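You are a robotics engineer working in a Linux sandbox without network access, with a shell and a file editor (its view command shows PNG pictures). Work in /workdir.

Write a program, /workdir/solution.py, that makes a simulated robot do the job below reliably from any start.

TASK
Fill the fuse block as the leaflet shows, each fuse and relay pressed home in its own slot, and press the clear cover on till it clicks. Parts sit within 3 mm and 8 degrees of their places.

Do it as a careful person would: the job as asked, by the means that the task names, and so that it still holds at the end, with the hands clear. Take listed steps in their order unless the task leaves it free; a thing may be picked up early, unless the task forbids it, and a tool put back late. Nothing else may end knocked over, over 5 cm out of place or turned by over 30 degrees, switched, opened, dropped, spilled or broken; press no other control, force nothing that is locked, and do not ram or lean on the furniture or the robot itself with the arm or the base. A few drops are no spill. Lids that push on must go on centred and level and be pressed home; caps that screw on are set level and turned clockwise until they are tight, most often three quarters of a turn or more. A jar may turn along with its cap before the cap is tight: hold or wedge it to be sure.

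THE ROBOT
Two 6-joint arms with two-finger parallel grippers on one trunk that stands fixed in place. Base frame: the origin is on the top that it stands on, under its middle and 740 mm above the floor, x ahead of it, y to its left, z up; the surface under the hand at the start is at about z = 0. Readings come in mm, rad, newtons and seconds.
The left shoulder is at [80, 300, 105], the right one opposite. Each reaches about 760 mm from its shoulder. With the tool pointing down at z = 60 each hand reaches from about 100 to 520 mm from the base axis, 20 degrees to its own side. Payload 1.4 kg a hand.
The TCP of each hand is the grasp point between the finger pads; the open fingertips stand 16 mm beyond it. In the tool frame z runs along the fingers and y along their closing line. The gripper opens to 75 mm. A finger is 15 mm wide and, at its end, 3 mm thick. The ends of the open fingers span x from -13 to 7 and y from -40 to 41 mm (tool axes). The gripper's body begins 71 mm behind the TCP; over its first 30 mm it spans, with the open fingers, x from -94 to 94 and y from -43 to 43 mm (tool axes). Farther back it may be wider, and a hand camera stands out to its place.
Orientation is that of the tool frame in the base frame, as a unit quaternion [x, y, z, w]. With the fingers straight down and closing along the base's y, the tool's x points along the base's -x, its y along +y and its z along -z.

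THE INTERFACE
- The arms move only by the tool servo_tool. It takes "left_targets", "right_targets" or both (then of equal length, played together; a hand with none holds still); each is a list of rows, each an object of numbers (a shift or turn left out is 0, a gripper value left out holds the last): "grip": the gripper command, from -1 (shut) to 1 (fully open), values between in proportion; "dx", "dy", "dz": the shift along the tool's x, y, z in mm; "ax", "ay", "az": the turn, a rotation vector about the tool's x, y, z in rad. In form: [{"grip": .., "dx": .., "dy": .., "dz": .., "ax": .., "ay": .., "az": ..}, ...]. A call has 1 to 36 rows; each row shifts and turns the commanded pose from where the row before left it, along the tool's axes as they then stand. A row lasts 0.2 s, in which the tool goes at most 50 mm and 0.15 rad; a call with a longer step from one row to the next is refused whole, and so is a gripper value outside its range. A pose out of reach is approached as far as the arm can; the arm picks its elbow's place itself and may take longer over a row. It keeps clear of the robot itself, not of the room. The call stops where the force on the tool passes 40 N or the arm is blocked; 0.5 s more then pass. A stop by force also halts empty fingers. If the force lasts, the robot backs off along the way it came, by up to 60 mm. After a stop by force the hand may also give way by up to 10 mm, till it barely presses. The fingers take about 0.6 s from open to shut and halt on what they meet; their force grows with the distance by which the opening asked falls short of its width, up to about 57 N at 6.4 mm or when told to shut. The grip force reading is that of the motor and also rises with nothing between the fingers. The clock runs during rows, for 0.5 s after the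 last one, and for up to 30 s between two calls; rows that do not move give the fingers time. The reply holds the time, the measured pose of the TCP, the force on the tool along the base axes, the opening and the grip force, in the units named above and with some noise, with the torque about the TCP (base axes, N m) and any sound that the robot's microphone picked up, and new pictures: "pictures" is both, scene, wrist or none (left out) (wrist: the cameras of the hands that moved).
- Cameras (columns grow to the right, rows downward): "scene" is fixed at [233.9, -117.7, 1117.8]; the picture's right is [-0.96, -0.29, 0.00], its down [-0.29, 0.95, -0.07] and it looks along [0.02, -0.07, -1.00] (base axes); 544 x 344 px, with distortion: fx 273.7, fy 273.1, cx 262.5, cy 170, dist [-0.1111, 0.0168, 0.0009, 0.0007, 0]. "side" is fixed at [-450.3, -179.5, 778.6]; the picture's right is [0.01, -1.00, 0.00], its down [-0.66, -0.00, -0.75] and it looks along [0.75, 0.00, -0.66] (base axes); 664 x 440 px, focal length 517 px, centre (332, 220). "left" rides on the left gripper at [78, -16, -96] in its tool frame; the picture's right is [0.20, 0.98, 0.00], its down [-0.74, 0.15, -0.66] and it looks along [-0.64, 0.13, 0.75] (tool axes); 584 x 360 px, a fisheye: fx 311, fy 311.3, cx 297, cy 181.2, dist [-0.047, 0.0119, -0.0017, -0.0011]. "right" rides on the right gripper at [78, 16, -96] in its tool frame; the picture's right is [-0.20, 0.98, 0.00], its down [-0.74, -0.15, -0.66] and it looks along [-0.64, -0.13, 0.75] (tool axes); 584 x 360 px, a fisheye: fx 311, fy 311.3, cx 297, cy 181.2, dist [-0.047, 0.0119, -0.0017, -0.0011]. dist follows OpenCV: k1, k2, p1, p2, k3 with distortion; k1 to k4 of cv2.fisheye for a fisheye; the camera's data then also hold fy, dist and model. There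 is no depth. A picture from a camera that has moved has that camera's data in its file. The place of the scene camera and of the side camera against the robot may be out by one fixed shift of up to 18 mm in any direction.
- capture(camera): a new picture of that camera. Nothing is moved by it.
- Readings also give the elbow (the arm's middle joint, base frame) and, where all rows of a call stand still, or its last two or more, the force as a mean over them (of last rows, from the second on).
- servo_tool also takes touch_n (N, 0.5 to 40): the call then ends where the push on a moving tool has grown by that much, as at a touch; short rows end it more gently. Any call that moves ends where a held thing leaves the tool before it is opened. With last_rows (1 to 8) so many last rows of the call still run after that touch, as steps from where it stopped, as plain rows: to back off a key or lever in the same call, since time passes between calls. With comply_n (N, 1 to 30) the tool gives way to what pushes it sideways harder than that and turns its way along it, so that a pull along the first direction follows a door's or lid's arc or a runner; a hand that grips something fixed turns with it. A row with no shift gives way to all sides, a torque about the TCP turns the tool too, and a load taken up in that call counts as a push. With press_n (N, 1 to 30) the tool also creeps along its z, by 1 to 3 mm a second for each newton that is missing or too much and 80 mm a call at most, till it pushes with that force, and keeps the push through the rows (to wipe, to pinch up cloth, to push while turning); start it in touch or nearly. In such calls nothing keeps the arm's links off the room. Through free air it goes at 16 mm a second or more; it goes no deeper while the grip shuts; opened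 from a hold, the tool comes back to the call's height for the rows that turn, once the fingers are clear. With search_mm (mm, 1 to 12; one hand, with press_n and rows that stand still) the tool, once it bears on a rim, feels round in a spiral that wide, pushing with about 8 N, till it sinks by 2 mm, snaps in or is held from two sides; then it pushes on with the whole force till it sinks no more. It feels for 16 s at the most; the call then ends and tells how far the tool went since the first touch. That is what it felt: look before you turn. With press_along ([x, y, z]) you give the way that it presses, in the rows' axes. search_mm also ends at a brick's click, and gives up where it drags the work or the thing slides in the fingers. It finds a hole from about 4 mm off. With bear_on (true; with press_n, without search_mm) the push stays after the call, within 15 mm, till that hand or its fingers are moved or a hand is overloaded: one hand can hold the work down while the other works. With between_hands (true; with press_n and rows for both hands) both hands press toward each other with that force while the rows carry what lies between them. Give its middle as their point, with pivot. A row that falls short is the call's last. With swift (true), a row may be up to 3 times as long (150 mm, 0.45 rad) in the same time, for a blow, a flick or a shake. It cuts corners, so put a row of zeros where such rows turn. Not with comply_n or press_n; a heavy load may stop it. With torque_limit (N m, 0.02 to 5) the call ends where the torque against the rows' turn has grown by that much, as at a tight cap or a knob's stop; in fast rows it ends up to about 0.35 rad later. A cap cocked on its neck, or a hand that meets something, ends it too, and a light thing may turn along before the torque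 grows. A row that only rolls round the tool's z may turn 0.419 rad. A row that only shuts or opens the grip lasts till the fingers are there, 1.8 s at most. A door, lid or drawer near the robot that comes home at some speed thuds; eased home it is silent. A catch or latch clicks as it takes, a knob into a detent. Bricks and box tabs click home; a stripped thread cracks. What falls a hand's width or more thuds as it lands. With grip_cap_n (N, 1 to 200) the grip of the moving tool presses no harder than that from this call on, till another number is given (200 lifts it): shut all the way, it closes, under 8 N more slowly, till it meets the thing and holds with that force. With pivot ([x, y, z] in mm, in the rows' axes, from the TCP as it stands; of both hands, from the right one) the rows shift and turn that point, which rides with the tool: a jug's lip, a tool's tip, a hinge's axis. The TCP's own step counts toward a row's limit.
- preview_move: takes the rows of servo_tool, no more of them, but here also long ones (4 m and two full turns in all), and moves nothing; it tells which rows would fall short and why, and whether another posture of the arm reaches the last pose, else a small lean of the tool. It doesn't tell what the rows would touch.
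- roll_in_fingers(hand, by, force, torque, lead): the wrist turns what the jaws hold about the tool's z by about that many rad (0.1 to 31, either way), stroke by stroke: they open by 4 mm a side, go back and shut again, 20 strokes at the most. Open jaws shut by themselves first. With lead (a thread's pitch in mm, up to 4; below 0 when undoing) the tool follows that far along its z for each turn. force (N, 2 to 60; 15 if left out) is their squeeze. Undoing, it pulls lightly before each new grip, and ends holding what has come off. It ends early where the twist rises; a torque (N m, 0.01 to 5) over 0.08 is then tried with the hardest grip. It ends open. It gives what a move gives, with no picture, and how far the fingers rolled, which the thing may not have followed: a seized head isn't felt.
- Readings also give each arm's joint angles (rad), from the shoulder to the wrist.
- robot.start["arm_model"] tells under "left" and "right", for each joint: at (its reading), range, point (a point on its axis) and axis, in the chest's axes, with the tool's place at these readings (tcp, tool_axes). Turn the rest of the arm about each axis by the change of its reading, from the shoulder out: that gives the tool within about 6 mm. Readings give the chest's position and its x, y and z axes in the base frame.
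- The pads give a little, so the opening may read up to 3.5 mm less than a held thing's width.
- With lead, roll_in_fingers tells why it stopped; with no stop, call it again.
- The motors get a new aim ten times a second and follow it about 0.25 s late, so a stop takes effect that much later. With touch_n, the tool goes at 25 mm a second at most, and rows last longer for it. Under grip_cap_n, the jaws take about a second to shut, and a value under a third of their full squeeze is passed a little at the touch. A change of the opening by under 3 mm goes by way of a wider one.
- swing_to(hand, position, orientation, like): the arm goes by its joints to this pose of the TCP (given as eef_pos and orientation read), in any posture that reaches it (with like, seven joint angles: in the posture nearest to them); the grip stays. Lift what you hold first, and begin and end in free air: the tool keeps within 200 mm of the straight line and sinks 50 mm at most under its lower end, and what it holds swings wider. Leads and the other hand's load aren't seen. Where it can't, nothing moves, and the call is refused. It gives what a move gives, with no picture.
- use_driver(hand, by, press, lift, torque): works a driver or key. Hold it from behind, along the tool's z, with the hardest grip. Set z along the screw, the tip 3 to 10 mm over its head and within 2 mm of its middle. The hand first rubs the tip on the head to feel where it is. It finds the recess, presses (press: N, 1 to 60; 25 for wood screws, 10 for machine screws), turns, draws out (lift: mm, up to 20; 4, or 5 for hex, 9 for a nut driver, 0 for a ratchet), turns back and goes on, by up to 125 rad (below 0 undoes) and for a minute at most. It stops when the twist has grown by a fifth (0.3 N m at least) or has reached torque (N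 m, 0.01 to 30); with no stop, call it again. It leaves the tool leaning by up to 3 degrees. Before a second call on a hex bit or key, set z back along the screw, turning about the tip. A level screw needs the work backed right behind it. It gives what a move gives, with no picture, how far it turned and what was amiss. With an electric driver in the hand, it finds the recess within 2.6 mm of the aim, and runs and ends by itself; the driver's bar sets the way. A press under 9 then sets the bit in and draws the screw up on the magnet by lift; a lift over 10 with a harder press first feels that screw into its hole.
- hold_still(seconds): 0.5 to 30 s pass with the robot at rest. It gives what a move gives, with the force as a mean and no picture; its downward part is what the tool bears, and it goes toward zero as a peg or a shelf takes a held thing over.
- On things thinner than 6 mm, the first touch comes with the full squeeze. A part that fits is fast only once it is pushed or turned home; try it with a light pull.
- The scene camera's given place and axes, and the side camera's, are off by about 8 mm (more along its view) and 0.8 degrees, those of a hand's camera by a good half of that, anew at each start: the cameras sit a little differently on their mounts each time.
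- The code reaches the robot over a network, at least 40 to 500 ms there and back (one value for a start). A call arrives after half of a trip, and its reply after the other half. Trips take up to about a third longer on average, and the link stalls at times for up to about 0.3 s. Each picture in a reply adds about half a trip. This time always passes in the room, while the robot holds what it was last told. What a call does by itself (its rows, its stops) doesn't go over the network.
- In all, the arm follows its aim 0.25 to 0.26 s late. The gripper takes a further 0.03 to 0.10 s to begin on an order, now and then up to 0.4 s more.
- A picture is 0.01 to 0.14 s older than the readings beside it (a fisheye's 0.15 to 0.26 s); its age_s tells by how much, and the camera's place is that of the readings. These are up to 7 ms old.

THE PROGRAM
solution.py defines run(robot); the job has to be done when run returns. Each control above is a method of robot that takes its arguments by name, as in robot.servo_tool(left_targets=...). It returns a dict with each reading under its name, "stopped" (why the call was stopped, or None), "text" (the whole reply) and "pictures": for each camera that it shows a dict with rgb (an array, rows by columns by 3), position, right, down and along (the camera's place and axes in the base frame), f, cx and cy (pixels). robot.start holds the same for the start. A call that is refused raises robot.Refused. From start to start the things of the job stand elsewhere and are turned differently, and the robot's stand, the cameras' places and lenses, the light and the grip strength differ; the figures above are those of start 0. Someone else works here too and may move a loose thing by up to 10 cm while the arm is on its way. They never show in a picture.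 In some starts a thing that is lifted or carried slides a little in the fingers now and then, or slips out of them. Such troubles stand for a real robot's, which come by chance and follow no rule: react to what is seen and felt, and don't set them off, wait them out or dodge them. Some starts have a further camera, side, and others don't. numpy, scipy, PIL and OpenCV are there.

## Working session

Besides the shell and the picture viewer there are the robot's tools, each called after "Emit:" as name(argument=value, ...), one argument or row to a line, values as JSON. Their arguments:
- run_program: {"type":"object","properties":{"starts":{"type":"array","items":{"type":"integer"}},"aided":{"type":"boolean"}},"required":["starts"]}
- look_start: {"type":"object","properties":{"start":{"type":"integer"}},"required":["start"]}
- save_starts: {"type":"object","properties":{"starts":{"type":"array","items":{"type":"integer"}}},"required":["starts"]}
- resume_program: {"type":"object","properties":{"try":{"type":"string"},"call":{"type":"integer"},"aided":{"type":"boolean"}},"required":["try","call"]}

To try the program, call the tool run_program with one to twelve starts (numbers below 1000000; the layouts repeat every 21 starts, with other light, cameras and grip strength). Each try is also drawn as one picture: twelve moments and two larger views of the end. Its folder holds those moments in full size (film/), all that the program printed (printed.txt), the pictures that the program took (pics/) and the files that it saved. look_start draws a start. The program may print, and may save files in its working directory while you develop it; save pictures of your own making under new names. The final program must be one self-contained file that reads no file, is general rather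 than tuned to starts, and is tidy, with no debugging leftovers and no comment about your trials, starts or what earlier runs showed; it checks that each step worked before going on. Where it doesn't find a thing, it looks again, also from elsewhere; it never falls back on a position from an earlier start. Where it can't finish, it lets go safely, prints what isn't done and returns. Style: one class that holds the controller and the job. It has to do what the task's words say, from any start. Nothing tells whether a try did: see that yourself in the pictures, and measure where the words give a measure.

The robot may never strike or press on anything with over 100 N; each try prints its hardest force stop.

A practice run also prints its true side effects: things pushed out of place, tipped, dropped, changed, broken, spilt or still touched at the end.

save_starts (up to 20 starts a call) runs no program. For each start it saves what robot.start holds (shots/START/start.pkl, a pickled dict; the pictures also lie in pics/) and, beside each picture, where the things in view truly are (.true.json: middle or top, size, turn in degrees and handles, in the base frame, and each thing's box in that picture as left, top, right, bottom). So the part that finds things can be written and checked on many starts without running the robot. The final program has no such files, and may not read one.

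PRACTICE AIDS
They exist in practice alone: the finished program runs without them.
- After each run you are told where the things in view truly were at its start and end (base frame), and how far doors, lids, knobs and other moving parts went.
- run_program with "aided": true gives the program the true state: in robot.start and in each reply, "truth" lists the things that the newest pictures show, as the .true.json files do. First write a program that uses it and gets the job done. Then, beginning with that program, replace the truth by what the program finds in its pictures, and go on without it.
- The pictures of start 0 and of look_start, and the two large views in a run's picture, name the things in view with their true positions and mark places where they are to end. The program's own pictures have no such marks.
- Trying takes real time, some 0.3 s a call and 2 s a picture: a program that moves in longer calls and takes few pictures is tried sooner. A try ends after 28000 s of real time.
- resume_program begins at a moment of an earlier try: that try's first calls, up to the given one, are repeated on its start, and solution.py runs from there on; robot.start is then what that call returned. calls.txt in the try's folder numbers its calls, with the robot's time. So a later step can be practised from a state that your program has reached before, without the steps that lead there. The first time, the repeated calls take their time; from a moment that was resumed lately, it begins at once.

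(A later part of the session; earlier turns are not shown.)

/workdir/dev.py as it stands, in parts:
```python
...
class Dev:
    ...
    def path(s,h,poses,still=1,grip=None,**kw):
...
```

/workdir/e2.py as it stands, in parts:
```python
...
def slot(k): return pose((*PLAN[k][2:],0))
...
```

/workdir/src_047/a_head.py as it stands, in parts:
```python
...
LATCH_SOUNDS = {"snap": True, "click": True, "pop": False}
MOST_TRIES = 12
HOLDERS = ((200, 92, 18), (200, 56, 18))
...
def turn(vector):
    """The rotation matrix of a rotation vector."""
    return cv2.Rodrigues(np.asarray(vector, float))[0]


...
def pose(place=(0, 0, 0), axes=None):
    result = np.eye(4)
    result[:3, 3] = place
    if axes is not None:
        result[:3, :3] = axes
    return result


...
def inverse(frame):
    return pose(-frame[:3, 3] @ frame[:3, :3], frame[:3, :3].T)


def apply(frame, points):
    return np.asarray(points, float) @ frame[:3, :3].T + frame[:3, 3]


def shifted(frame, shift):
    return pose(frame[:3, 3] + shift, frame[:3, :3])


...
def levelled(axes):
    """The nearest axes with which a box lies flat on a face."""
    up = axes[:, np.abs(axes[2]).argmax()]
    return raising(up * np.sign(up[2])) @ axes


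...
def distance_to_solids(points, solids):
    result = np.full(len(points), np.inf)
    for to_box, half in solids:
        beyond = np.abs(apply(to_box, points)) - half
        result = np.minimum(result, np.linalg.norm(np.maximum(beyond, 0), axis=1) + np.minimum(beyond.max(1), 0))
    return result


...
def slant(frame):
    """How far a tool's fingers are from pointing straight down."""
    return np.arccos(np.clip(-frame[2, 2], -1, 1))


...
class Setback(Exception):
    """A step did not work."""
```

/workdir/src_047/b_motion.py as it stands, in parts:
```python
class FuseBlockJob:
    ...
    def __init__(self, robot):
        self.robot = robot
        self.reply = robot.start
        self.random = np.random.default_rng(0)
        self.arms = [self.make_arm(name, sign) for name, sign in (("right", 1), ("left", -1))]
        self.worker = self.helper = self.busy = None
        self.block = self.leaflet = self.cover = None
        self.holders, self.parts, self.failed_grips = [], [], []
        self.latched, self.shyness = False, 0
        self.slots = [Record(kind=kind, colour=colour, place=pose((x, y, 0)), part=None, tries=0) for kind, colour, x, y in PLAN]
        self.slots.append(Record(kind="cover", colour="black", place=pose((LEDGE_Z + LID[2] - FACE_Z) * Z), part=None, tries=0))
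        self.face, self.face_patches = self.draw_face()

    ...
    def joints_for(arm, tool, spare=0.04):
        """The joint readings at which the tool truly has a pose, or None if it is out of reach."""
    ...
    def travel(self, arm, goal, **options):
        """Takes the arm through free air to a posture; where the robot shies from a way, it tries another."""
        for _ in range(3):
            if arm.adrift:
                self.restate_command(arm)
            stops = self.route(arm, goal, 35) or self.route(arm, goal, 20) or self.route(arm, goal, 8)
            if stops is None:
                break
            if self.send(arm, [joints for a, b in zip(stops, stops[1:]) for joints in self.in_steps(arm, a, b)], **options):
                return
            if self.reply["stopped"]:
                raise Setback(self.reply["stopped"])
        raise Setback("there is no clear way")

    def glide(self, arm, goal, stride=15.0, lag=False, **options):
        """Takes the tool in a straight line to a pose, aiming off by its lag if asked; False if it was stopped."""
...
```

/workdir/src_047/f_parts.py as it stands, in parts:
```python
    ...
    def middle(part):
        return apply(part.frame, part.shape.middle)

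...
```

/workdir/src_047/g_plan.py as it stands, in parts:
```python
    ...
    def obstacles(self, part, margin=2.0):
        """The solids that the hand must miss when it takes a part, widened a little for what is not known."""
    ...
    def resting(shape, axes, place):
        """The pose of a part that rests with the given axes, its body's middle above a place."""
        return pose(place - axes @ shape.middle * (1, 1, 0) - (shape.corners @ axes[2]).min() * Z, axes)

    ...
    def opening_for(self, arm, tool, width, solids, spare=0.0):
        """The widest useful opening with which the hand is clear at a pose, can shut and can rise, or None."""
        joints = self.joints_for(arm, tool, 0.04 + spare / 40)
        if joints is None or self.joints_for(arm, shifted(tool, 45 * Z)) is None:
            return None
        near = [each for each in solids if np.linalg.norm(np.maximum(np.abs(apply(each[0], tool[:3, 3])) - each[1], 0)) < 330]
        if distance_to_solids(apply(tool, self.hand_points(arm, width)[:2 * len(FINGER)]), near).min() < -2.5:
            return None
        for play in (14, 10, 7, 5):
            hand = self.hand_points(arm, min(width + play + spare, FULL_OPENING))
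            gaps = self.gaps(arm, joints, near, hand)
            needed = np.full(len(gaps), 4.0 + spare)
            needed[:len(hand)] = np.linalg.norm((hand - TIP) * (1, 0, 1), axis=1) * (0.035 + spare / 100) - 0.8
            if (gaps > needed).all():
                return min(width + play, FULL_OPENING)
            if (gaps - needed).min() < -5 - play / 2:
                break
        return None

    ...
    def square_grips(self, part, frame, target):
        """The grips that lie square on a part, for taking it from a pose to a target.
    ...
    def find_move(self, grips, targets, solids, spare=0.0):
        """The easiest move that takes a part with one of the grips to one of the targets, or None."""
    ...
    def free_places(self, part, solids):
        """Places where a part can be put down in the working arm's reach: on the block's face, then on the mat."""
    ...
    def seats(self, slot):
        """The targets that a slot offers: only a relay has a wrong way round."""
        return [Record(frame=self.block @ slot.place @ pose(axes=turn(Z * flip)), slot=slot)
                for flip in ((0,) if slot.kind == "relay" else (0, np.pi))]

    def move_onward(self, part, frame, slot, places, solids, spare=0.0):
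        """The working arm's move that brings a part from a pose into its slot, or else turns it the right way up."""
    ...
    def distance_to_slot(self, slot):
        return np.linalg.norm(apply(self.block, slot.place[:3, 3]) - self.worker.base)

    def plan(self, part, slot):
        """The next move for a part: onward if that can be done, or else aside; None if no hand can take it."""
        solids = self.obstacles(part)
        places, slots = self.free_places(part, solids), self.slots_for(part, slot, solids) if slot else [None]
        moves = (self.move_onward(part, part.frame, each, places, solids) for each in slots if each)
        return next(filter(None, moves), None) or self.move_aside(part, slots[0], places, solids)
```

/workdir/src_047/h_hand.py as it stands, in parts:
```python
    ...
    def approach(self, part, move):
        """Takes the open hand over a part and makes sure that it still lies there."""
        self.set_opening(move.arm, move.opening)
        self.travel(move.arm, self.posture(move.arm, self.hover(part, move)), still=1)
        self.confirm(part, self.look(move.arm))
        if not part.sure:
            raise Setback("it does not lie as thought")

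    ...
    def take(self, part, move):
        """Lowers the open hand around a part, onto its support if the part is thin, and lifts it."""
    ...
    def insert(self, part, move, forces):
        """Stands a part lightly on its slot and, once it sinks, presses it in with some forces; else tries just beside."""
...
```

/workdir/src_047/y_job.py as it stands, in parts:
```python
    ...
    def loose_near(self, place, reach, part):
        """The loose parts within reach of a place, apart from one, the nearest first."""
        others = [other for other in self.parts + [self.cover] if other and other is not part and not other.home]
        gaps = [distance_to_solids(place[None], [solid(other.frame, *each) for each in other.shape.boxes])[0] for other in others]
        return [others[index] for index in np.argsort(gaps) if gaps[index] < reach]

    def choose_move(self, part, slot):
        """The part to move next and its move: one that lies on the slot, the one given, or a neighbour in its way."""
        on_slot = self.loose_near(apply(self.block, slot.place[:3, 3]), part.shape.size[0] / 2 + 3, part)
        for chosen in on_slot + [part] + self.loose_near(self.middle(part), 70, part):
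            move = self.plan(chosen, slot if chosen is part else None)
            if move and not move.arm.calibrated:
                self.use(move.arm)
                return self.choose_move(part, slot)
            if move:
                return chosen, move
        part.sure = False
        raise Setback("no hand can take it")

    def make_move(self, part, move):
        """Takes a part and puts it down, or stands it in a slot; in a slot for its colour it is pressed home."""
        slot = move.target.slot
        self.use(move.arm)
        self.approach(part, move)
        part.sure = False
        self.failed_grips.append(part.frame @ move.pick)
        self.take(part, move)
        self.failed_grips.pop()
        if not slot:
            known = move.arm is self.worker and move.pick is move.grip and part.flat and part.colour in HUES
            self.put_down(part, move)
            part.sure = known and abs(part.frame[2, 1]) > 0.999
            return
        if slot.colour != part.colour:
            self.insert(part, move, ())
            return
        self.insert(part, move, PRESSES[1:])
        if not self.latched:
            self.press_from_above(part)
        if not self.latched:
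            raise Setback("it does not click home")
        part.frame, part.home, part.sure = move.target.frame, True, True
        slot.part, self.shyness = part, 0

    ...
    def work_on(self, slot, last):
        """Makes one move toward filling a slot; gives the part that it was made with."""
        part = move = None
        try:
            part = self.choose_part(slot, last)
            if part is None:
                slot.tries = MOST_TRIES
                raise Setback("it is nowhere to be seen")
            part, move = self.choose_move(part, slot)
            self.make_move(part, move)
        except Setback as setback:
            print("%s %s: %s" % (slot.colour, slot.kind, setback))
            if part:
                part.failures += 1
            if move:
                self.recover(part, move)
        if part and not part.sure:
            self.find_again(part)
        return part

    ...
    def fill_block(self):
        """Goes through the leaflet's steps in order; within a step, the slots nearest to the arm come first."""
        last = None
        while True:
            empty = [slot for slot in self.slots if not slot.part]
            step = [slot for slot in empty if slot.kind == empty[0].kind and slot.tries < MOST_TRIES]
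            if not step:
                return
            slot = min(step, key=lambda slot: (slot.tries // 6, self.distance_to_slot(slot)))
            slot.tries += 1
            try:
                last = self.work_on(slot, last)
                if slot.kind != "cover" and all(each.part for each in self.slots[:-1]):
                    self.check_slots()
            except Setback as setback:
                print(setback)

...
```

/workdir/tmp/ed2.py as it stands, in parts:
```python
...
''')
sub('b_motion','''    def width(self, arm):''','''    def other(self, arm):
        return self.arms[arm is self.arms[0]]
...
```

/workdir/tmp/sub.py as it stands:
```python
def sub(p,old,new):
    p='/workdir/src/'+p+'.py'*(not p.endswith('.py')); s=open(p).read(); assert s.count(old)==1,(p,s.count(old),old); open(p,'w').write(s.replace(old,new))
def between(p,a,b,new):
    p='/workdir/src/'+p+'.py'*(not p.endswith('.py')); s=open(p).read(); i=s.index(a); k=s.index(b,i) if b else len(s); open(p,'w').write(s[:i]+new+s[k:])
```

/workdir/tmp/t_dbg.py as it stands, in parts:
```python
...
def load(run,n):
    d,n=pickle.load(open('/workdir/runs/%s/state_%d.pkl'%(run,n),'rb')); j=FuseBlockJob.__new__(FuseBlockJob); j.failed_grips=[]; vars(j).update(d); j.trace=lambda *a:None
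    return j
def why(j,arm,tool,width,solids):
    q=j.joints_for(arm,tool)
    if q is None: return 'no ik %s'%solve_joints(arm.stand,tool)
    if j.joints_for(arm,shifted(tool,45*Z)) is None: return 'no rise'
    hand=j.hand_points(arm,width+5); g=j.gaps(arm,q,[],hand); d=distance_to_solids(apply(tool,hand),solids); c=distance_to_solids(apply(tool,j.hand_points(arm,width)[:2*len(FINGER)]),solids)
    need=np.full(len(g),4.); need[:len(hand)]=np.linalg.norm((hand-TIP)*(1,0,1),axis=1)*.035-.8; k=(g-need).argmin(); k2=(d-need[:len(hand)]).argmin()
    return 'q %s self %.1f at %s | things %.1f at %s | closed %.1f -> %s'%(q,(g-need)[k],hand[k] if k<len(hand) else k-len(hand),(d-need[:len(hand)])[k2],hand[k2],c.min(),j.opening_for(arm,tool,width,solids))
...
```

```bash
cd /workdir; sleep 5; cat > tmp/p1.py <<'EOF'
from sub import *
sub('b_motion','''        """Takes the arm through free air to a posture; where the robot shies from a way, it tries another."""''',
'''        """Takes the arm through free air to a posture; if the robot shies from the way there, it tries another."""''')
sub('b_motion','''                raise Setback(self.reply["stopped"])
        raise Setback("there is no clear way")''','''                raise Setback(self.reply["stopped"])
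            if np.abs(arm.command - goal).max() < 0.3:
                break
        raise Setback("there is no clear way")''')
sub('b_motion','''        self.slots = [Record(kind=kind, colour=colour, place=pose((x, y, 0)), part=None, tries=0) for kind, colour, x, y in PLAN]
        self.slots.append(Record(kind="cover", colour="black", place=pose((LEDGE_Z + LID[2] - FACE_Z) * Z), part=None, tries=0))
''','''        places = [(kind, colour, (x, y, 0)) for kind, colour, x, y in PLAN] + [("cover", "black", (LEDGE_Z + LID[2] - FACE_Z) * Z)]
        self.slots = [Record(kind=kind, colour=colour, place=pose(place), part=None, tries=0, setbacks=0)
                      for kind, colour, place in places]
''')
sub('g_plan','''        joints = self.joints_for(arm, tool, 0.04 + spare / 40)
        if joints is None or self.joints_for(arm, shifted(tool, 45 * Z)) is None:
''','''        joints = self.joints_for(arm, tool, 0.04 + spare / 40)
        if joints is None or self.joints_for(arm, shifted(tool, 45 * Z), 0.04 + spare / 80) is None:
''')
sub('y_job','''        for chosen in on_slot + [part] + self.loose_near(self.middle(part), 70, part):
            move = self.plan(chosen, slot if chosen is part else None)
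''','''        for chosen in on_slot + [part] + self.loose_near(self.middle(part), 70, part):
            goals = [each for each in [slot] + self.slots if chosen.kind == slot.kind == each.kind
                     and each.colour == chosen.colour and not each.part and any(chosen is other for other in on_slot + [part])]
            move = self.plan(chosen, goals[0] if goals else None)
''')
sub('y_job','''        self.approach(part, move)
        part.sure = False
        self.failed_grips.append(part.frame @ move.pick)
        self.take(part, move)
''','''        self.failed_grips.append(part.frame @ move.pick)
        self.approach(part, move)
        part.sure = False
        self.take(part, move)
''')
sub('y_job','''            print("%s %s: %s" % (slot.colour, slot.kind, setback))
''','''            print("%s %s: %s" % (slot.colour, slot.kind, setback))
            slot.setbacks += 1
''')
sub('y_job','(slot.tries // 6, self.distance_to_slot(slot))','(slot.setbacks // 5, self.distance_to_slot(slot))')
sub('a_head','MOST_TRIES = 12','MOST_TRIES = 15')
EOF
cd tmp; python3 p1.py; cd ..; cat > tmp/t_d2.py <<'EOF'
import sys; sys.path.insert(0,'/workdir/tmp')
from t_dbg import *
import time
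j=load('047_start64',621)
p=min([p for p in j.parts if p.kind=='maxi' and p.colour=='green' and not p.home],key=lambda p:np.linalg.norm(p.frame[:3,3]-j.block[:3,3]))
solids=j.obstacles(p); places=j.free_places(p,solids); s=j.slots[7]
lying=pose(axes=turn(X*np.pi/2))
for seat in j.seats(s):
    for g in j.square_grips(p,lying,seat):
        t=seat.frame@g.grip
        if 28*DEG<slant(t)<57*DEG: print('xyz'[np.abs(g.axes[:,1]).argmax()],round(slant(t)/DEG),'PLACE',why(j,j.worker,t,g.width,solids), j.opening_for(j.worker,t,g.width,solids,4))
level=levelled(p.frame[:3,:3])
for place in places[:9]:
    r=[]
    for yaw in np.arange(0,360,15)*DEG:
        f=j.resting(p.shape,turn(Z*yaw)@level,place)
        r.append(''.join('x' if j.move_onward(p,f,s,places,solids,sp) else '.' for sp in (4,2,0)))
    print(np.round(apply(inverse(j.block),place)),' '.join(r))
EOF
python3 tmp/t_d2.py
```

```text
x 55 PLACE no ik [ 0.22  0.52  1.69  1.89 -0.19 -3.01] None
x 50 PLACE no ik [ 0.23  0.44  1.74  1.83 -0.18 -2.99] None
x 45 PLACE no ik [ 0.24  0.36  1.8   1.76 -0.18 -2.97] None
x 40 PLACE no ik [ 0.25  0.28  1.85  1.69 -0.17 -2.94] None
x 35 PLACE no ik [ 0.26  0.2   1.91  1.63 -0.16 -2.92] None
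x 30 PLACE no ik [ 0.28  0.12  1.98  1.56 -0.14 -2.89] None
x 55 PLACE q [ 0.82 -1.01  2.81  0.58  0.62  0.53] self -12.9 at [ 104.54    8.48 -104.4 ] | things 3.9 at [ 6.5 17.1 16. ] | closed 3.3 -> None None
x 50 PLACE q [ 0.73 -0.93  2.75  0.61  0.52  0.5 ] self -11.1 at [ 104.54    8.48 -104.4 ] | things 3.9 at [ 6.5 17.1 16. ] | closed 3.3 -> None None
x 45 PLACE q [ 0.66 -0.85  2.69  0.64  0.43  0.48] self -3.9 at [ 104.54    8.48 -104.4 ] | things 3.9 at [ 6.5 17.1 16. ] | closed 3.3 -> None None
x 40 PLACE q [ 0.59 -0.77  2.63  0.68  0.35  0.45] self 6.6 at [ 104.54    8.48 -104.4 ] | things 3.9 at [ 6.5 17.1 16. ] | closed 3.3 -> 43.2 43.2
x 35 PLACE q [ 0.53 -0.68  2.57  0.72  0.27  0.42] self 18.6 at [ 104.54    8.48 -104.4 ] | things 3.9 at [ 6.5 17.1 16. ] | closed 3.3 -> 43.2 43.2
x 30 PLACE q [ 0.48 -0.6   2.51  0.76  0.21  0.4 ] self 27.0 at [ 104.54    8.48 -104.4 ] | things 3.9 at [ 6.5 17.1 16. ] | closed 3.3 -> 43.2 43.2
[-0. 33.  0.] ... ... ... ... ... ... ... ... ... ... ... ... ... ... ... ... ... ... ... ... ... ... ... ...
[-35.  33.   0.] ... ... ... ... ... ... ... ... ... ... ... ... ... ... ... ... ... ... ... ... ... ... ... ...
[35. 33.  0.] ... ... ... ... ... ... ... ... ... ... ... ... ... ... ... ... ... ... ... ... ... ... ... ...
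[-70.  33.   0.] ... ... ... ... ... ... ... ... ... ... ... ... ... ... ... ... ... ... ... ... ... ... ... ...
[70. 33.  0.] ... ... ... ... ... ... ... ... ... ... ... ... ... ... ... ... ... ... ... ... ... ..x ..x .xx
[ 435. -135.  -44.] ... ... ... ... ... ... ... ... ... ... ... ... ... ... ... ... ... ... ... ... ... ... ... ...
[-255. -135.  -44.] ... ... ... ... ... ... ... ... ... ... ... ... ... ... ... ... ... ... ... ... ... ... ... ...
[435. -75. -44.] ... ... ... ... ... ... ... ... ... ... ... ... ... ... ... ... ... ... ... ... ... ... ... ...
[435. -15. -44.] ... ... ... ... ... ... ... ... ... ... ... ... ... ... ... ... ... ... ... ... ... ... ... ...
```

```bash
cd /workdir; cat > tmp/p1.py <<'EOF'
from sub import *
between('y_job','    def choose_move','            if move and not move.arm.calibrated','''    def choose_move(self, part, slot):
        """The part to move next and its move: one that lies on the slot, the one given, or a neighbour in its way."""
        empty = {(each.kind, each.colour): each for each in self.slots + [slot] if each.kind == slot.kind and not each.part}
        on_slot = self.loose_near(apply(self.block, slot.place[:3, 3]), part.shape.size[0] / 2 + 3, part)
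        options = [(other, empty.get((other.kind, other.colour))) for other in on_slot] + [(part, slot)]
        for chosen, goal in options + [(other, None) for other in self.loose_near(self.middle(part), 70, part)]:
            move = self.plan(chosen, goal)
''')
between('g_plan','            fallback = None\n','    def slots_for','''            moves = []
            for place in places if grips else ():
                frames = [self.resting(part.shape, turn(Z * yaw) @ level, place) for yaw in np.arange(0, 360, 15) * DEG]
                stages = [Record(frame=frame, slot=None) for frame in frames
                          if place[2] > 1 or distance_to_solids(apply(frame, part.shape.points), solids[1:]).min() > 8]
                firsts = list(filter(None, (self.find_move(grips, [stage], solids) for stage in stages)))
                pairs = [(first, slot and self.move_onward(part, first.target.frame, slot, places, solids, 4)) for first in firsts]
                if any(onward for _, onward in pairs):
                    return min(pairs, key=lambda pair: pair[0].cost + pair[1].cost if pair[1] else np.inf)[0]
                moves += firsts
            if moves:
                moves.sort(key=lambda move: move.cost)
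                return next((move for move in moves if slot and self.move_onward(part, move.target.frame, slot, places, solids)),
                            moves[0])
        return None

''')
EOF
cd tmp; python3 p1.py; cd ..; sleep 200; cat tmp/plan_before.txt
```

```text
0 d287 sy+0:y40/40 mo+0:z30v/30T,x35/55 mg+58:x0/0F,x40/50 rg+58:y30v/30T,x0/0 6
1 d239 sy+0:x30v/30 mg+58:x0/0F,x40/50S-58,x0/0 mo+0:z25/25F,x40/50 mg-58:x5/5F,x35/55 3
2 d251 sy+0:x35/33T,x0/0F,x40/50S-70,x0/0 sr-70:z17/15F,x40/50 mg+58:x15/15F,x40/50 mo+0:x35v/35F,x45/45 mg-58:x5/5F,x40/50 rw-58:-- 4
3 d324 sy+0:x35v/35F,x45/45 sb+35:x10/10F,x40/50 mg-58:x10/10F,x35/55 mo+0:x10/10F,x40/50 mg+58:x35/55 rw-58:y25/25 cb+0:y50v/50F,y0/0 4
4 d324 sb+35:x0/0F,x40/50 sr+70:z0/0F,x40/50 mg-58:x0/0F,x40/50 mo+0:x0/0F,x40/50 mg+58:x0/0F,x40/50 rw-58:~y46v/45T,[c8.2 o14]y35/45T,y0/0 rg+58:y0/0T,y35/45T,y0/0 cb+0:y40v/40F,y5/5 9
5 d253 sr+70:x35v/35S-70,x0/0 sb-35:Hx5/5T,x0/0F,x40/50 sr-70:z20/20F,x40/50 mg+58:z40v/40F,x35/55 mo+0:x17/5F,x40/50 mg-58:x5/5F,x35/55 4
6 d324 mg-58:x0/0F,x35/55 mo+0:x35/55 mg+58:x10/10F,x35/55 cb+0:y50v/50F,y0/0 3
7 d302 mg-58:x0/0F,x40/50 mo+0:x0/0F,x40/50 mg+58:x0/0F,x35/55 cb+0:y50v/50F,y0/0 3
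8 d324 sb-35:x25/25 sr+70:z5/5F,x40/50 mg-58:x15/15F,x40/50 mo+0:x0/0F,x40/50 mg+58:x5/5F,x35/55 rg+0:y25/25 cb+0:x50v/50F,y0/0 4
9 d322 mg-58:x0/0F,x40/50 mo+0:Hx11/10T,x0/0F,x40/50 mg+58:x0/0F,x40/50 cb+0:y45v/45F,y0/0 5
10 d324 mg-58:x0/0F,x40/50 mo+0:x0/0F,x45/45 mg+58:z20/20F,x0/0F,x40/50 rg+0:x25/25 cb+0:y50v/50F,y0/0 8
11 d319 sb+35:x0/0F,x40/50 mg-58:x0/0F,x40/50 mo+0:x25/25F,x40/50 mg+58:x35/55 rw-58:-- cb+0:y40v/40F,y10/10 3
12 d274 sy+0:z10/10F,x45/45 sr-70:~x30v/30F,[c6.8 o14]x40/50 mg+58:z30v/30F,x35/55 mo+0:x0/0F,x35/55 mg-58:x0/0F,x40/50 rg+0:y0/0T,y35/45T,x5/5 cb+0:y25/25 6
13 d324 mg-58:x35/55 mo+0:x10/10F,x45/45 mg+58:x15/15F,x45/45 cb+0:y65v/65F,y0/0 4
14 d257 mo+0:x5/5F,x35/55 mg-58:x35/55 mg+58:z25/25F,x40/50 rg+58:-- cb+0:y40v/40F,y5/5 2
15 d331 sy+0:-- sr+70:x20/20F,x40/50 mg-58:x10/10F,x40/50 mo+0:x12/10F,x40/50 mg+58:x35/55 rg+0:y40v/40 rg+58:y5/5T,x0/0 cb+0:y60v/60F,y10/10 5
16 d308 sb+35:x25/25 mg+58:Hz25/25F,x40/50 mo+0:z40v/40F,x40/50 mg-58:~x4/20F,[c1.5 o14]x45/45 cb+0:y25/25 3
17 d326 mo+0:x35/55 mg+58:x0/0F,x40/50 cb+0:x60v/60F,y0/0 3
18 d262 mg+58:x0/0F,x40/50 mo+0:x0/0F,x40/50 mg-58:x6/5F,x40/50 cb+0:y35v/35F,y15/15 3
19 d229 mg+58:~x5/5F,[c1.3 o14]x40/50S-58,x0/0 mo+0:x0/0F,x40/50 mg-58:x0/0F,x40/50 rg+0:x25/55T,y0/0 4
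20 d324 sr+70:x10/10F,x40/50 mg-58:x10/10F,x40/50 mo+0:x0/0F,x40/50 mg+58:~z11/10T,[c4.4 o5]x35/55 cb+0:x50v/50F,y0/0 9
```

```bash
cd /workdir; sh build.sh; python3 tmp/lint.py job.py; cd tmp; timeout 550 python3 t_plan2.py $(seq 0 20) > plan_after.txt 2>&1; diff <(sed 's/ [0-9]*$//' plan_before.txt) <(sed 's/ [0-9]*$//' plan_after.txt); cat ../dev3.py; cat final.py inline.py
```

```text
1,2c1,2
< 0 d287 sy+0:y40/40 mo+0:z30v/30T,x35/55 mg+58:x0/0F,x40/50 rg+58:y30v/30T,x0/0
< 1 d239 sy+0:x30v/30 mg+58:x0/0F,x40/50S-58,x0/0 mo+0:z25/25F,x40/50 mg-58:x5/5F,x35/55
---
> 0 d287 sy+0:y40/40 mo+0:z30v/30T,x35/55 mg+58:x0/0F,x45/45 rg+58:y30v/30T,x0/0
> 1 d239 sy+0:x30v/30 mg+58:x0/0F,x40/50S-58,x0/0 mo+0:z25/25F,x40/50 mg-58:x5/5F,x40/50
4,6c4,6
< 3 d324 sy+0:x35v/35F,x45/45 sb+35:x10/10F,x40/50 mg-58:x10/10F,x35/55 mo+0:x10/10F,x40/50 mg+58:x35/55 rw-58:y25/25 cb+0:y50v/50F,y0/0
< 4 d324 sb+35:x0/0F,x40/50 sr+70:z0/0F,x40/50 mg-58:x0/0F,x40/50 mo+0:x0/0F,x40/50 mg+58:x0/0F,x40/50 rw-58:~y46v/45T,[c8.2 o14]y35/45T,y0/0 rg+58:y0/0T,y35/45T,y0/0 cb+0:y40v/40F,y5/5
< 5 d253 sr+70:x35v/35S-70,x0/0 sb-35:Hx5/5T,x0/0F,x40/50 sr-70:z20/20F,x40/50 mg+58:z40v/40F,x35/55 mo+0:x17/5F,x40/50 mg-58:x5/5F,x35/55
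---
> 3 d324 sy+0:x35v/35F,x45/45 sb+35:x10/10F,x40/50 mg-58:x10/10F,x40/50 mo+0:x10/10F,x40/50 mg+58:x35/55 rw-58:y25/25 cb+0:y50v/50F,y0/0
> 4 d324 sb+35:x0/0F,x40/50 sr+70:z0/0F,x40/50 mg-58:x0/0F,x40/50 mo+0:x0/0F,x40/50 mg+58:x0/0F,x40/50 rw-58:~y46v/45T,[c8.3 o14]y35/45T,y0/0 rg+58:y0/0T,y35/45T,y0/0 cb+0:y40v/40F,y5/5
> 5 d253 sr+70:x35v/35S-70,x0/0 sb-35:Hx5/5T,x0/0F,x40/50 sr-70:z20/20F,x40/50 mg+58:z40v/40F,x40/50 mo+0:x17/5F,x40/50 mg-58:x5/5F,x40/50
8,11c8,11
< 7 d302 mg-58:x0/0F,x40/50 mo+0:x0/0F,x40/50 mg+58:x0/0F,x35/55 cb+0:y50v/50F,y0/0
< 8 d324 sb-35:x25/25 sr+70:z5/5F,x40/50 mg-58:x15/15F,x40/50 mo+0:x0/0F,x40/50 mg+58:x5/5F,x35/55 rg+0:y25/25 cb+0:x50v/50F,y0/0
< 9 d322 mg-58:x0/0F,x40/50 mo+0:Hx11/10T,x0/0F,x40/50 mg+58:x0/0F,x40/50 cb+0:y45v/45F,y0/0
< 10 d324 mg-58:x0/0F,x40/50 mo+0:x0/0F,x45/45 mg+58:z20/20F,x0/0F,x40/50 rg+0:x25/25 cb+0:y50v/50F,y0/0
---
> 7 d302 mg-58:x0/0F,x40/50 mo+0:x0/0F,x40/50 mg+58:x0/0F,x40/50 cb+0:y50v/50F,y0/0
> 8 d324 sb-35:x25/25 sr+70:z5/5F,x40/50 mg-58:x15/15F,x40/50 mo+0:x0/0F,x40/50 mg+58:x5/5F,x40/50 rg+0:y25/25 cb+0:x50v/50F,y0/0
> 9 d322 mg-58:x0/0F,x40/50 mo+0:Hx11/10T,x35/55 mg+58:x0/0F,x40/50 cb+0:y45v/45F,y0/0
> 10 d324 mg-58:x0/0F,x40/50 mo+0:x0/0F,x45/45 mg+58:z20/20T,x35/55 rg+0:x25/25 cb+0:y50v/50F,y0/0
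13c13
< 12 d274 sy+0:z10/10F,x45/45 sr-70:~x30v/30F,[c6.8 o14]x40/50 mg+58:z30v/30F,x35/55 mo+0:x0/0F,x35/55 mg-58:x0/0F,x40/50 rg+0:y0/0T,y35/45T,x5/5 cb+0:y25/25
---
> 12 d274 sy+0:z10/10F,x45/45 sr-70:~x30v/30F,[c6.8 o14]x40/50 mg+58:z30v/30F,x45/45 mo+0:x0/0F,x35/55 mg-58:x0/0F,x40/50 rg+0:y0/0T,y35/45T,x5/5 cb+0:y25/25
15c15
< 14 d257 mo+0:x5/5F,x35/55 mg-58:x35/55 mg+58:z25/25F,x40/50 rg+58:-- cb+0:y40v/40F,y5/5
---
> 14 d257 mo+0:x5/5F,x40/50 mg-58:x35/55 mg+58:z25/25F,x40/50 rg+58:-- cb+0:y40v/40F,y10/10
import sys; sys.path.insert(0,'/workdir')
from devutil import *
from mont import mont
import traceback
def short(x):
    if isinstance(x,(float,np.floating)): return '%.2f'%x
    return str(x)
class Dev(FuseBlockJob):
    """the job, with a log"""
    def begin(j):
        j.out=open('out.txt','w'); j.log=[]; j.ims=[]; j.labs=[]; j.cur=None
    def p(j,*a): print(*map(short,a),file=j.out,flush=True)
    def trace(j,*a): j.p('     ',*a)
    def note(j,part,what): j.p('      note',what,j.latched,j.tr(part))
    def tr(j,part):
        c=j.middle(part) if not part.carried else apply(j.tool(j.busy)@part.hold,part.shape.middle)
        T=[t for t in j.reply.get('truth',[]) if t['name'].startswith(part.colour) and part.kind.replace('relay','cube') in t['name'] or part.kind=='cover' and 'cover' in t['name']]
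        if not T: return ''
        S=part.shape; f=part.frame if not part.carried else j.tool(j.busy)@part.hold; c=apply(f,(S.corners.min(0)+S.corners.max(0))/2)
        t=min(T,key=lambda t: np.linalg.norm(c-t['centre'])); return 'T-me %s yaw %s tilt %s (me %.0f)'%((t['centre']-c).round(1),t['yaw'],t['tilt'],np.arccos(np.clip(f[2,2],-1,1))/DEG)
    def take_reply(j,arm,reply,path=()):
        super().take_reply(arm,reply,path)
        extra=[l for l in reply['text'].split('\n') if l and not l.startswith(('left_','right_','t:','chest','right joints','left joints','left ','right '))]
        extra=[l for l in extra if not l.startswith(('picture','truth','stops so far'))]+[l for l in reply['text'].split('\n') if l.startswith(('left ','right ')) and 'joints allow' not in l]
        if reply['stopped'] or extra: j.p('      !',j.robot.n,round(reply['t']),(reply['stopped'] or '')[:90],str(extra)[:200],'w',j.width(arm))
    def keep(j,what,part,view,frame,**kw):
        j.log.append(dict(what=what,kind=part.kind,colour=part.colour,frame=frame,view=slim(view),t=j.reply['t'],n=j.robot.n,truth=j.reply.get('truth'),block=j.block,**kw))
        j.ims.append(overlay(j,view,part.shape,frame,*({'cover':(180,0.6)}.get(part.kind,(72,1.5))))); j.labs.append('%d %s'%(j.robot.n,what))
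    def confirm(j,part,view):
        f=part.frame; super().confirm(part,view); j.keep('hover',part,view,part.frame,thought=f,flat=part.flat); j.p('      ',j.tr(part))
    def fit_held(j,part,view,doubt,ground=None):
        h0=part.hold; super().fit_held(part,view,doubt,ground); S=part.shape; f=j.tool(view.arm,view.joints)@part.hold
        j.p('      held',ground is not None,getattr(view,'patches',0),'moved',apply(part.hold,S.middle)-apply(h0,S.middle),turn_vector(part.hold[:3,:3]@h0[:3,:3].T)/DEG,np.array(j.agreement([view],S,f)),'w',j.width(view.arm),j.tr(part))
        j.keep('held',part,view,f,hold0=h0,hold=part.hold,ground=ground,tool=j.tool(view.arm,view.joints))
    def make_move(j,p,m):
        j.p('MOVE n',j.robot.n,'t',round(j.reply['t']),p.colour,p.kind,'at',apply(inverse(j.block),j.middle(p)).round(),m.arm.name,'askew'*(m.pick is not m.grip),'xyz'[np.abs(m.axes[:,1]).argmax()],round(slant(p.frame@m.pick)/DEG),round(slant(m.target.frame@m.grip)/DEG),'open',m.opening,m.release,'HOME' if m.target.slot and m.target.slot.colour==p.colour else 'SLOT' if m.target.slot else 'to',apply(inverse(j.block),m.target.frame[:3,3]).round())
        super().make_move(p,m)
        if p.home: j.p('   HOME',round(j.reply['t']))
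    def push(j,arm,start,point,forces):
        r=super().push(arm,start,point,forces)
        if len(forces)==1 and forces[0][2]<-4: j.p('      press',-forces[0][2],r,j.latched,np.array(j.reply[arm.name+'_ft_force']))
        return r
    def shut(j,arm):
        a=j.tool(arm); super().shut(arm); j.p('      closed',j.width(arm),(j.tool(arm)-a)[:3,3])
    def recover(j,p,m):
        j.p('RECOVER',j.robot.n,sys.exc_info()[1],'w',j.width(m.arm),p.carried); super().recover(p,m)
    def find_again(j,p):
        j.p('FIND AGAIN',j.robot.n,p.colour,p.kind); super().find_again(p); j.listing()
    def listing(j):
        j.p('   parts',' '.join('%s%s%s%s%s'%(p.kind[0],p.colour[0],apply(inverse(j.block),j.middle(p))[:2].round().astype(int).tolist(),'' if p.sure else '?','' if p.frame[2,2]>.99 else '/%d'%round(np.arccos(np.clip(p.frame[2,2],-1,1))/DEG)) for p in j.parts+[j.cover] if p and not p.home))
    def survey(j,views):
        j.p('SURVEY',j.robot.n,round(j.reply['t'])); super().survey(views); j.listing()
    def resolve(j,part,views):
        r=super().resolve(part,views); j.log.append(dict(what='resolve',kind=part.kind,colour=part.colour,frame=part.frame,views=[slim(v) for v in views],n=j.robot.n,sure=part.sure,truth=j.reply.get('truth'),block=j.block)); return r
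    def work_on(j,slot,last):
        j.checkpoint(); return super().work_on(slot,last)
    def checkpoint(j):
        keep={k:vars(j).pop(k) for k in ('out','ims','labs','log')}; s=[a.sightings for a in j.arms]
        for a in j.arms: a.sightings=[copy.copy(v) for v in a.sightings[:1]]
        try: dump(j,'state_%d.pkl'%j.robot.n)
        finally:
            vars(j).update(keep)
            for a,x in zip(j.arms,s): a.sightings=x
    def finish(j):
        arms=[copy.copy(x) for x in j.arms]
        for x in arms: x.sightings=[]
        pickle.dump(dict(log=j.log,arms=arms,block=j.block,leaflet=j.leaflet,face=j.face,patches=j.face_patches,parts=j.parts,cover=j.cover,holders=j.holders),open('log.pkl','wb'))
        for k in range(0,len(j.ims),35): mont(j.ims[k:k+35],7,1,'m%d.png'%(k//35),j.labs[k:k+35])
        j.p('END',round(j.reply['t']),j.robot.n,'cpu',round(time.process_time()),time.strftime('%H:%M:%S'))
def whole(robot):
    j=Dev(Spy(robot)); j.begin(); j.p('start',time.strftime('%H:%M:%S'))
    try: j.run()
    except Exception: j.p(traceback.format_exc()); print('crashed')
    j.finish()
def resumed(robot,state):
    j=restore(robot,state,Dev); j.begin(); j.reply=robot.start; j.shyness=getattr(j,'shyness',0); j.failed_grips=getattr(j,'failed_grips',[])
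    for p in j.parts+[j.cover]:
        if p: p.shape=SHAPES[p.kind]
    try: j.fill_block(); j.travel(j.busy,j.busy.parked)
    except Exception: j.p(traceback.format_exc()); print('crashed')
    j.finish()
"""job.py -> final.py: the program without its logging."""
import re
src = open('/workdir/job.py').read()
src = re.sub(r"^ *self\.(trace|note)\(.*\n", "", src, flags=re.M)

src = src.replace("options.append((score, frame, flat, edges, blades, blade_edges, numerals))", "options.append((score, frame, flat))").replace("options[0][:3]", "options[0]")
src = re.sub(r"\n\n+(    # ----)", r"\n\n\1", src)
src = re.sub(r"([^\n])\n(    # ----)", r"\1\n\n\2", src)
open('/workdir/final.py', 'w').write(src)
"""job.py + logging -> one file"""
import re
job=open('/workdir/job.py').read().replace('def run(robot):\n    FuseBlockJob(robot).run()\n','')
du=open('/workdir/devutil.py').read().replace("; sys.path[:0]=['/workdir','/workdir/tmp']",'').replace('from job import *\nimport job\n','')
du=re.sub(r'def all_truth.*?\n\n','',du,flags=re.S)
mo=open('/workdir/tmp/mont.py').read().split("if __name__")[0]
d3=open('/workdir/dev3.py').read().split('import traceback\n',1)[1]
open('/workdir/solution.py','w').write(job+du+mo+'import traceback\n'+d3+'\nrun=whole\n')
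```

```bash
cd /workdir; python3 tmp/inline.py; sed -n 110,345p src/a_head.py; awk '{ if (length($0)>130) c++; if (length($0)>120) d++ } END {print c, d}' job.py
```

```text
def unit(vector):
    return vector / np.maximum(np.linalg.norm(vector, axis=-1, keepdims=True), 1e-9)


def heading(vector):
    return np.arctan2(vector[1], vector[0])


def raising(up):
    """The least rotation that makes a direction point up."""
    return turn(unit(np.cross(up, Z)) * np.arccos(np.clip(unit(up)[2], -1, 1)))


def levelled(axes):
    """The nearest axes with which a box lies flat on a face."""
    up = axes[:, np.abs(axes[2]).argmax()]
    return raising(up * np.sign(up[2])) @ axes


def downward(yaw, pitch=0.0, roll=0.0):
    """Tool axes with the fingers down, the camera looking along yaw and the tips pitched that way."""
    return turn(Z * yaw) @ turn(-Y * pitch) @ turn(X * roll) @ np.diag([-1.0, 1, -1])


def chain(stand, joints):
    """The frames of the six joints and of the tool."""
    frames, place, axes = [], stand[:3, 3], stand[:3, :3]
    for link, axis, angle in zip(LINKS, AXES, joints):
        place = place + axes @ link
        axes = axes @ turn(np.eye(3)[axis] * angle)
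        frames.append(pose(place, axes))
    return frames + [pose(place + axes @ WRIST_TO_TCP, axes)]


def sag(joints):
    """How far the joints give under the arm's own weight."""
    upper, fore, hand = np.cumsum(joints[1:4])
    wrist = np.sin(hand) * (0.83 + 0.52 * np.cos(joints[4]))
    elbow = wrist + 4.4 * np.sin(fore) - 1.4 * np.cos(fore)
    shoulder = elbow + 7.8 * np.sin(upper)
    return DEG * np.array([0, 0.05 * shoulder, 0.1 * elbow, 0.35 * wrist, 0.31 * np.sin(joints[4]) * np.cos(hand), 0])


def solve_joints(stand, tool):
    """The joint angles that put the tool at a pose, or None where it is too far."""
    tool = inverse(stand) @ tool
    wrist = apply(tool, -WRIST_TO_TCP)
    swing = heading(wrist)
    local = turn(-Z * swing) @ tool[:3, :3]
    pitch = np.arctan2(local[0, 2], local[2, 2]) % (2 * np.pi)
    out = np.hypot(wrist[0], wrist[1]) - LINKS[1, 0] - LINKS[4, 2] * np.sin(pitch)
    up = wrist[2] - LINKS[4, 2] * np.cos(pitch)
    upper, fore = LINKS[2, 2], np.linalg.norm(LINKS[3])
    cosine = (out ** 2 + up ** 2 - upper ** 2 - fore ** 2) / (2 * upper * fore)
    if abs(cosine) > 1:
        return None
    bend = np.arccos(cosine)
    shoulder = np.arctan2(out, up) - np.arctan2(fore * np.sin(bend), upper + fore * cosine)
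    elbow = bend + np.arctan2(-LINKS[3, 0], LINKS[3, 2])
    return np.array([swing, shoulder, elbow, pitch - shoulder - elbow,
                     -np.arcsin(np.clip(local[1, 2], -1, 1)), np.arctan2(local[1, 0], local[1, 1])])


def slopes(function, values, step=1e-4):
    """The Jacobian of a function, by differences."""
    here = function(values)
    return np.stack([(function(values + step * e) - here) / step for e in np.eye(len(values))], -1)


def project(view, points, camera=None):
    """The pixels at which a view shows points."""
    camera = view.pose if camera is None else camera
    local = (np.asarray(points, float) - camera[:3, 3]) @ camera[:3, :3]
    x, y, z, k = local[..., 0], local[..., 1], local[..., 2], view.dist
    if view.fisheye:
        radius = np.hypot(x, y) + 1e-9
        angle = np.minimum(np.arctan2(radius, z), 1.5)
        square = angle * angle
        scale = angle * (1 + square * (k[0] + square * (k[1] + square * (k[2] + square * k[3])))) / radius
        a, b = x * scale, y * scale
    else:
        a, b = x / np.maximum(z, 1), y / np.maximum(z, 1)
        square = np.minimum(a * a + b * b, 2.5)
        scale = 1 + square * (k[0] + square * (k[1] + square * k[4]))
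        a, b = (a * scale + 2 * k[2] * a * b + k[3] * (square + 2 * a * a),
                b * scale + 2 * k[3] * a * b + k[2] * (square + 2 * b * b))
    return np.stack([a, b], -1) * view.focal + view.centre


def rays(view, pixels):
    """The directions in which a view sees pixels."""
    flat = (np.asarray(pixels, float) - view.centre) / view.focal
    bent = np.linalg.norm(flat, axis=-1) + 1e-9
    true, k = bent, view.dist
    for _ in range(10):
        square = true * true
        true = bent / (1 + square * (k[0] + square * (k[1] + square * (k[2] + square * k[3]) * view.fisheye)))
    angle = true if view.fisheye else np.arctan(true)
    local = np.concatenate([flat * (np.sin(angle) / bent)[..., None], np.cos(angle)[..., None]], -1)
    return local @ view.pose[:3, :3].T


def sample(image, pixels, outside=0.0):
    """An image's values at fractional pixels."""
    flat = np.asarray(pixels, np.float32).reshape(-1, 2)
    spots = np.resize(flat, (len(flat) // 256 + 1, 256, 2))
    values = cv2.remap(image, spots, None, cv2.INTER_LINEAR, borderValue=(outside,) * 4)
    return values.reshape((-1,) + image.shape[2:])[:len(flat)].reshape(np.shape(pixels)[:-1] + image.shape[2:])


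def grid(size, scale):
    """The points of a level raster around the origin; rows run along y and columns along x."""
    x, y = ((np.arange(round(s * scale)) + 0.5) / scale - s / 2 for s in size)
    return np.stack(np.broadcast_arrays(x[None], y[:, None], 0.0), -1)


def best_match(image, template):
    """Score and fractional offset from the image's middle at which a template fits best."""
    scores = np.nan_to_num(cv2.matchTemplate(image, template, cv2.TM_CCOEFF_NORMED))
    _, score, _, (column, row) = cv2.minMaxLoc(scores)
    offset = np.array([column, row]) - (np.array(scores.shape[::-1]) - 1) / 2
    for axis, (line, at) in enumerate(((scores[row], column), (scores[:, column], row))):
        if not 0 < at < len(line) - 1:
            return 0.0, offset
        offset[axis] += (line[at - 1] - line[at + 1]) / min(2 * (line[at - 1] - 2 * line[at] + line[at + 1]), -1e-9)
    return score, offset


def corners(low, high):
    return np.array(list(product(*zip(low, high))), float)


def box(size, foot=(0, 0, 0)):
    """The two corners of a box that stands on a point."""
    return np.array([(-0.5, -0.5, 0), (0.5, 0.5, 1)]) * size + foot


def solid(frame, low, high):
    """An obstacle: the box between two corners in a frame."""
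    low, high = np.array(low, float), np.array(high, float)
    return inverse(frame @ pose((low + high) / 2)), (high - low) / 2


def distance_to_solids(points, solids):
    result = np.full(len(points), np.inf)
    for to_box, half in solids:
        beyond = np.abs(apply(to_box, points)) - half
        result = np.minimum(result, np.linalg.norm(np.maximum(beyond, 0), axis=1) + np.minimum(beyond.max(1), 0))
    return result


def distance_to_rod(points, start, end):
    along = np.clip((points - start) @ (end - start) / ((end - start) @ (end - start)), 0, 1)
    return np.linalg.norm(points - start - along[:, None] * (end - start), axis=1)


def make_shape(boxes, spacing=1.5):
    """A thing made of boxes, the first being its body, with points along their edges."""
    boxes, edges = np.array(boxes, float), []
    for index, (low, high) in enumerate(boxes):
        for along, first, second in product(range(3), (0, 1), (0, 1)):
            length = high[along] - low[along] - 2.4
            for place in np.linspace(1.2, 1.2 + length, 2 + int(length / spacing)) if length > 0 else ():
                a, b = (along + 1) % 3, (along + 2) % 3
                point = low + np.eye(3)[along] * place
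                point[a], point[b] = boxes[index, first, a], boxes[index, second, b]
                edges.append((point, np.eye(3)[along], np.eye(3)[a] * (2 * first - 1), np.eye(3)[b] * (2 * second - 1),
                              np.full(3, index)))
    points, ways, first, second, index = np.array(edges).transpose(1, 0, 2)
    keep = (index[:, 0] == 0) | (points[:, 2] != 0)
    return Record(boxes=boxes, points=points[keep], ways=ways[keep], faces=np.stack([first, second], 1)[keep],
                  on_body=index[keep, 0] == 0, middle=boxes[0].mean(0), size=np.ptp(boxes[0], axis=0),
                  corners=np.vstack([corners(*box) for box in boxes]))


def part_shape(kind):
    if kind == "cover":
        return make_shape([box(BODIES[kind]), box(LID, (0, 0, -LID[2]))])
    length = BLADE_LENGTHS[kind]
    return make_shape([box(BODIES[kind])] + [box((wide - 0.6, deep - 0.6, length), (x, y, -length))
                                             for x, y, wide, deep in SOCKETS[kind][1]])


def hidden_by(boxes, points, eye):
    """Which points lie behind one of the boxes, seen from the eye."""
    way = eye - points
    way = np.where(np.abs(way) < 1e-6, 1e-6, way)[:, None]
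    low, high = (boxes[:, 0] + 0.05 - points[:, None]) / way, (boxes[:, 1] - 0.05 - points[:, None]) / way
    return (np.maximum(np.minimum(low, high).max(-1), 0) < np.minimum(np.maximum(low, high).min(-1), 1)).any(-1)


def ramp(values, low, high):
    return np.clip((values - low) / (high - low), 0, 1)


def slant(frame):
    """How far a tool's fingers are from pointing straight down."""
    return np.arccos(np.clip(-frame[2, 2], -1, 1))


def box_orientations(step=10 * DEG):
    """Axes in which a box can lie, evenly spread: first those flat on a face, then all others."""
    flat = [turn(Z * yaw) @ turn(axis * np.pi / 2) for axis in (0 * X, X, Y) for yaw in np.arange(0, np.pi, step / 2)]
    spread = Rotation.random(round(8 * np.pi ** 2 / step ** 3), random_state=0)
    return np.vstack([flat, spread[np.abs(spread.as_quat()).argmax(1) == 3].as_matrix()]), len(flat)


def finger_edges():
    """Points along the edges of one finger, with its pad at y = 0."""
    z, back, thickness = np.array(FINGER_PROFILE[::-1], float).T
    levels = np.r_[np.arange(16, -14, -3), np.arange(-14, -48, -4), -48, -50, -52, -54, -56, -70]
    backs, thick = np.minimum(np.interp(levels, z, back), -FINGER_WIDTH / 2), np.interp(levels, z, thickness)
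    points = [np.c_[backs, share * thick, levels] for share in (0, 0.5, 1)]
    points += [np.c_[np.full(len(levels), FINGER_FRONT), share * thick, levels] for share in (0, 1)]
    return np.vstack(points + [TIP, TIP + thick[0] * Y])


FINGER = finger_edges()
FINGER_END = FINGER[FINGER[:, 2] > 3] * (1, 0, 1)
ORIENTATIONS, FLAT_COUNT = box_orientations()
SHAPES = {kind: part_shape(kind) for kind in BODIES}
BARE_BODIES = {kind: make_shape([box(size)]) for kind, size in BODIES.items()}
RIM = np.vstack([np.linspace((-0.3, 0.5, 0), (0.3, 0.5, 0), 4) @ turn(Z * quarter * np.pi / 2) for quarter in range(4)])
PECKS = grid((7.5, 9.5), 2).reshape(-1, 3)
FLIPS = [np.eye(3), turn(X * np.pi)]
CUBE_TURNS = FLIPS + [turn(sign * axis * np.pi / 2) for axis in (X, Y) for sign in (1, -1)]


class Setback(Exception):
    """A step did not work."""


13 55
```

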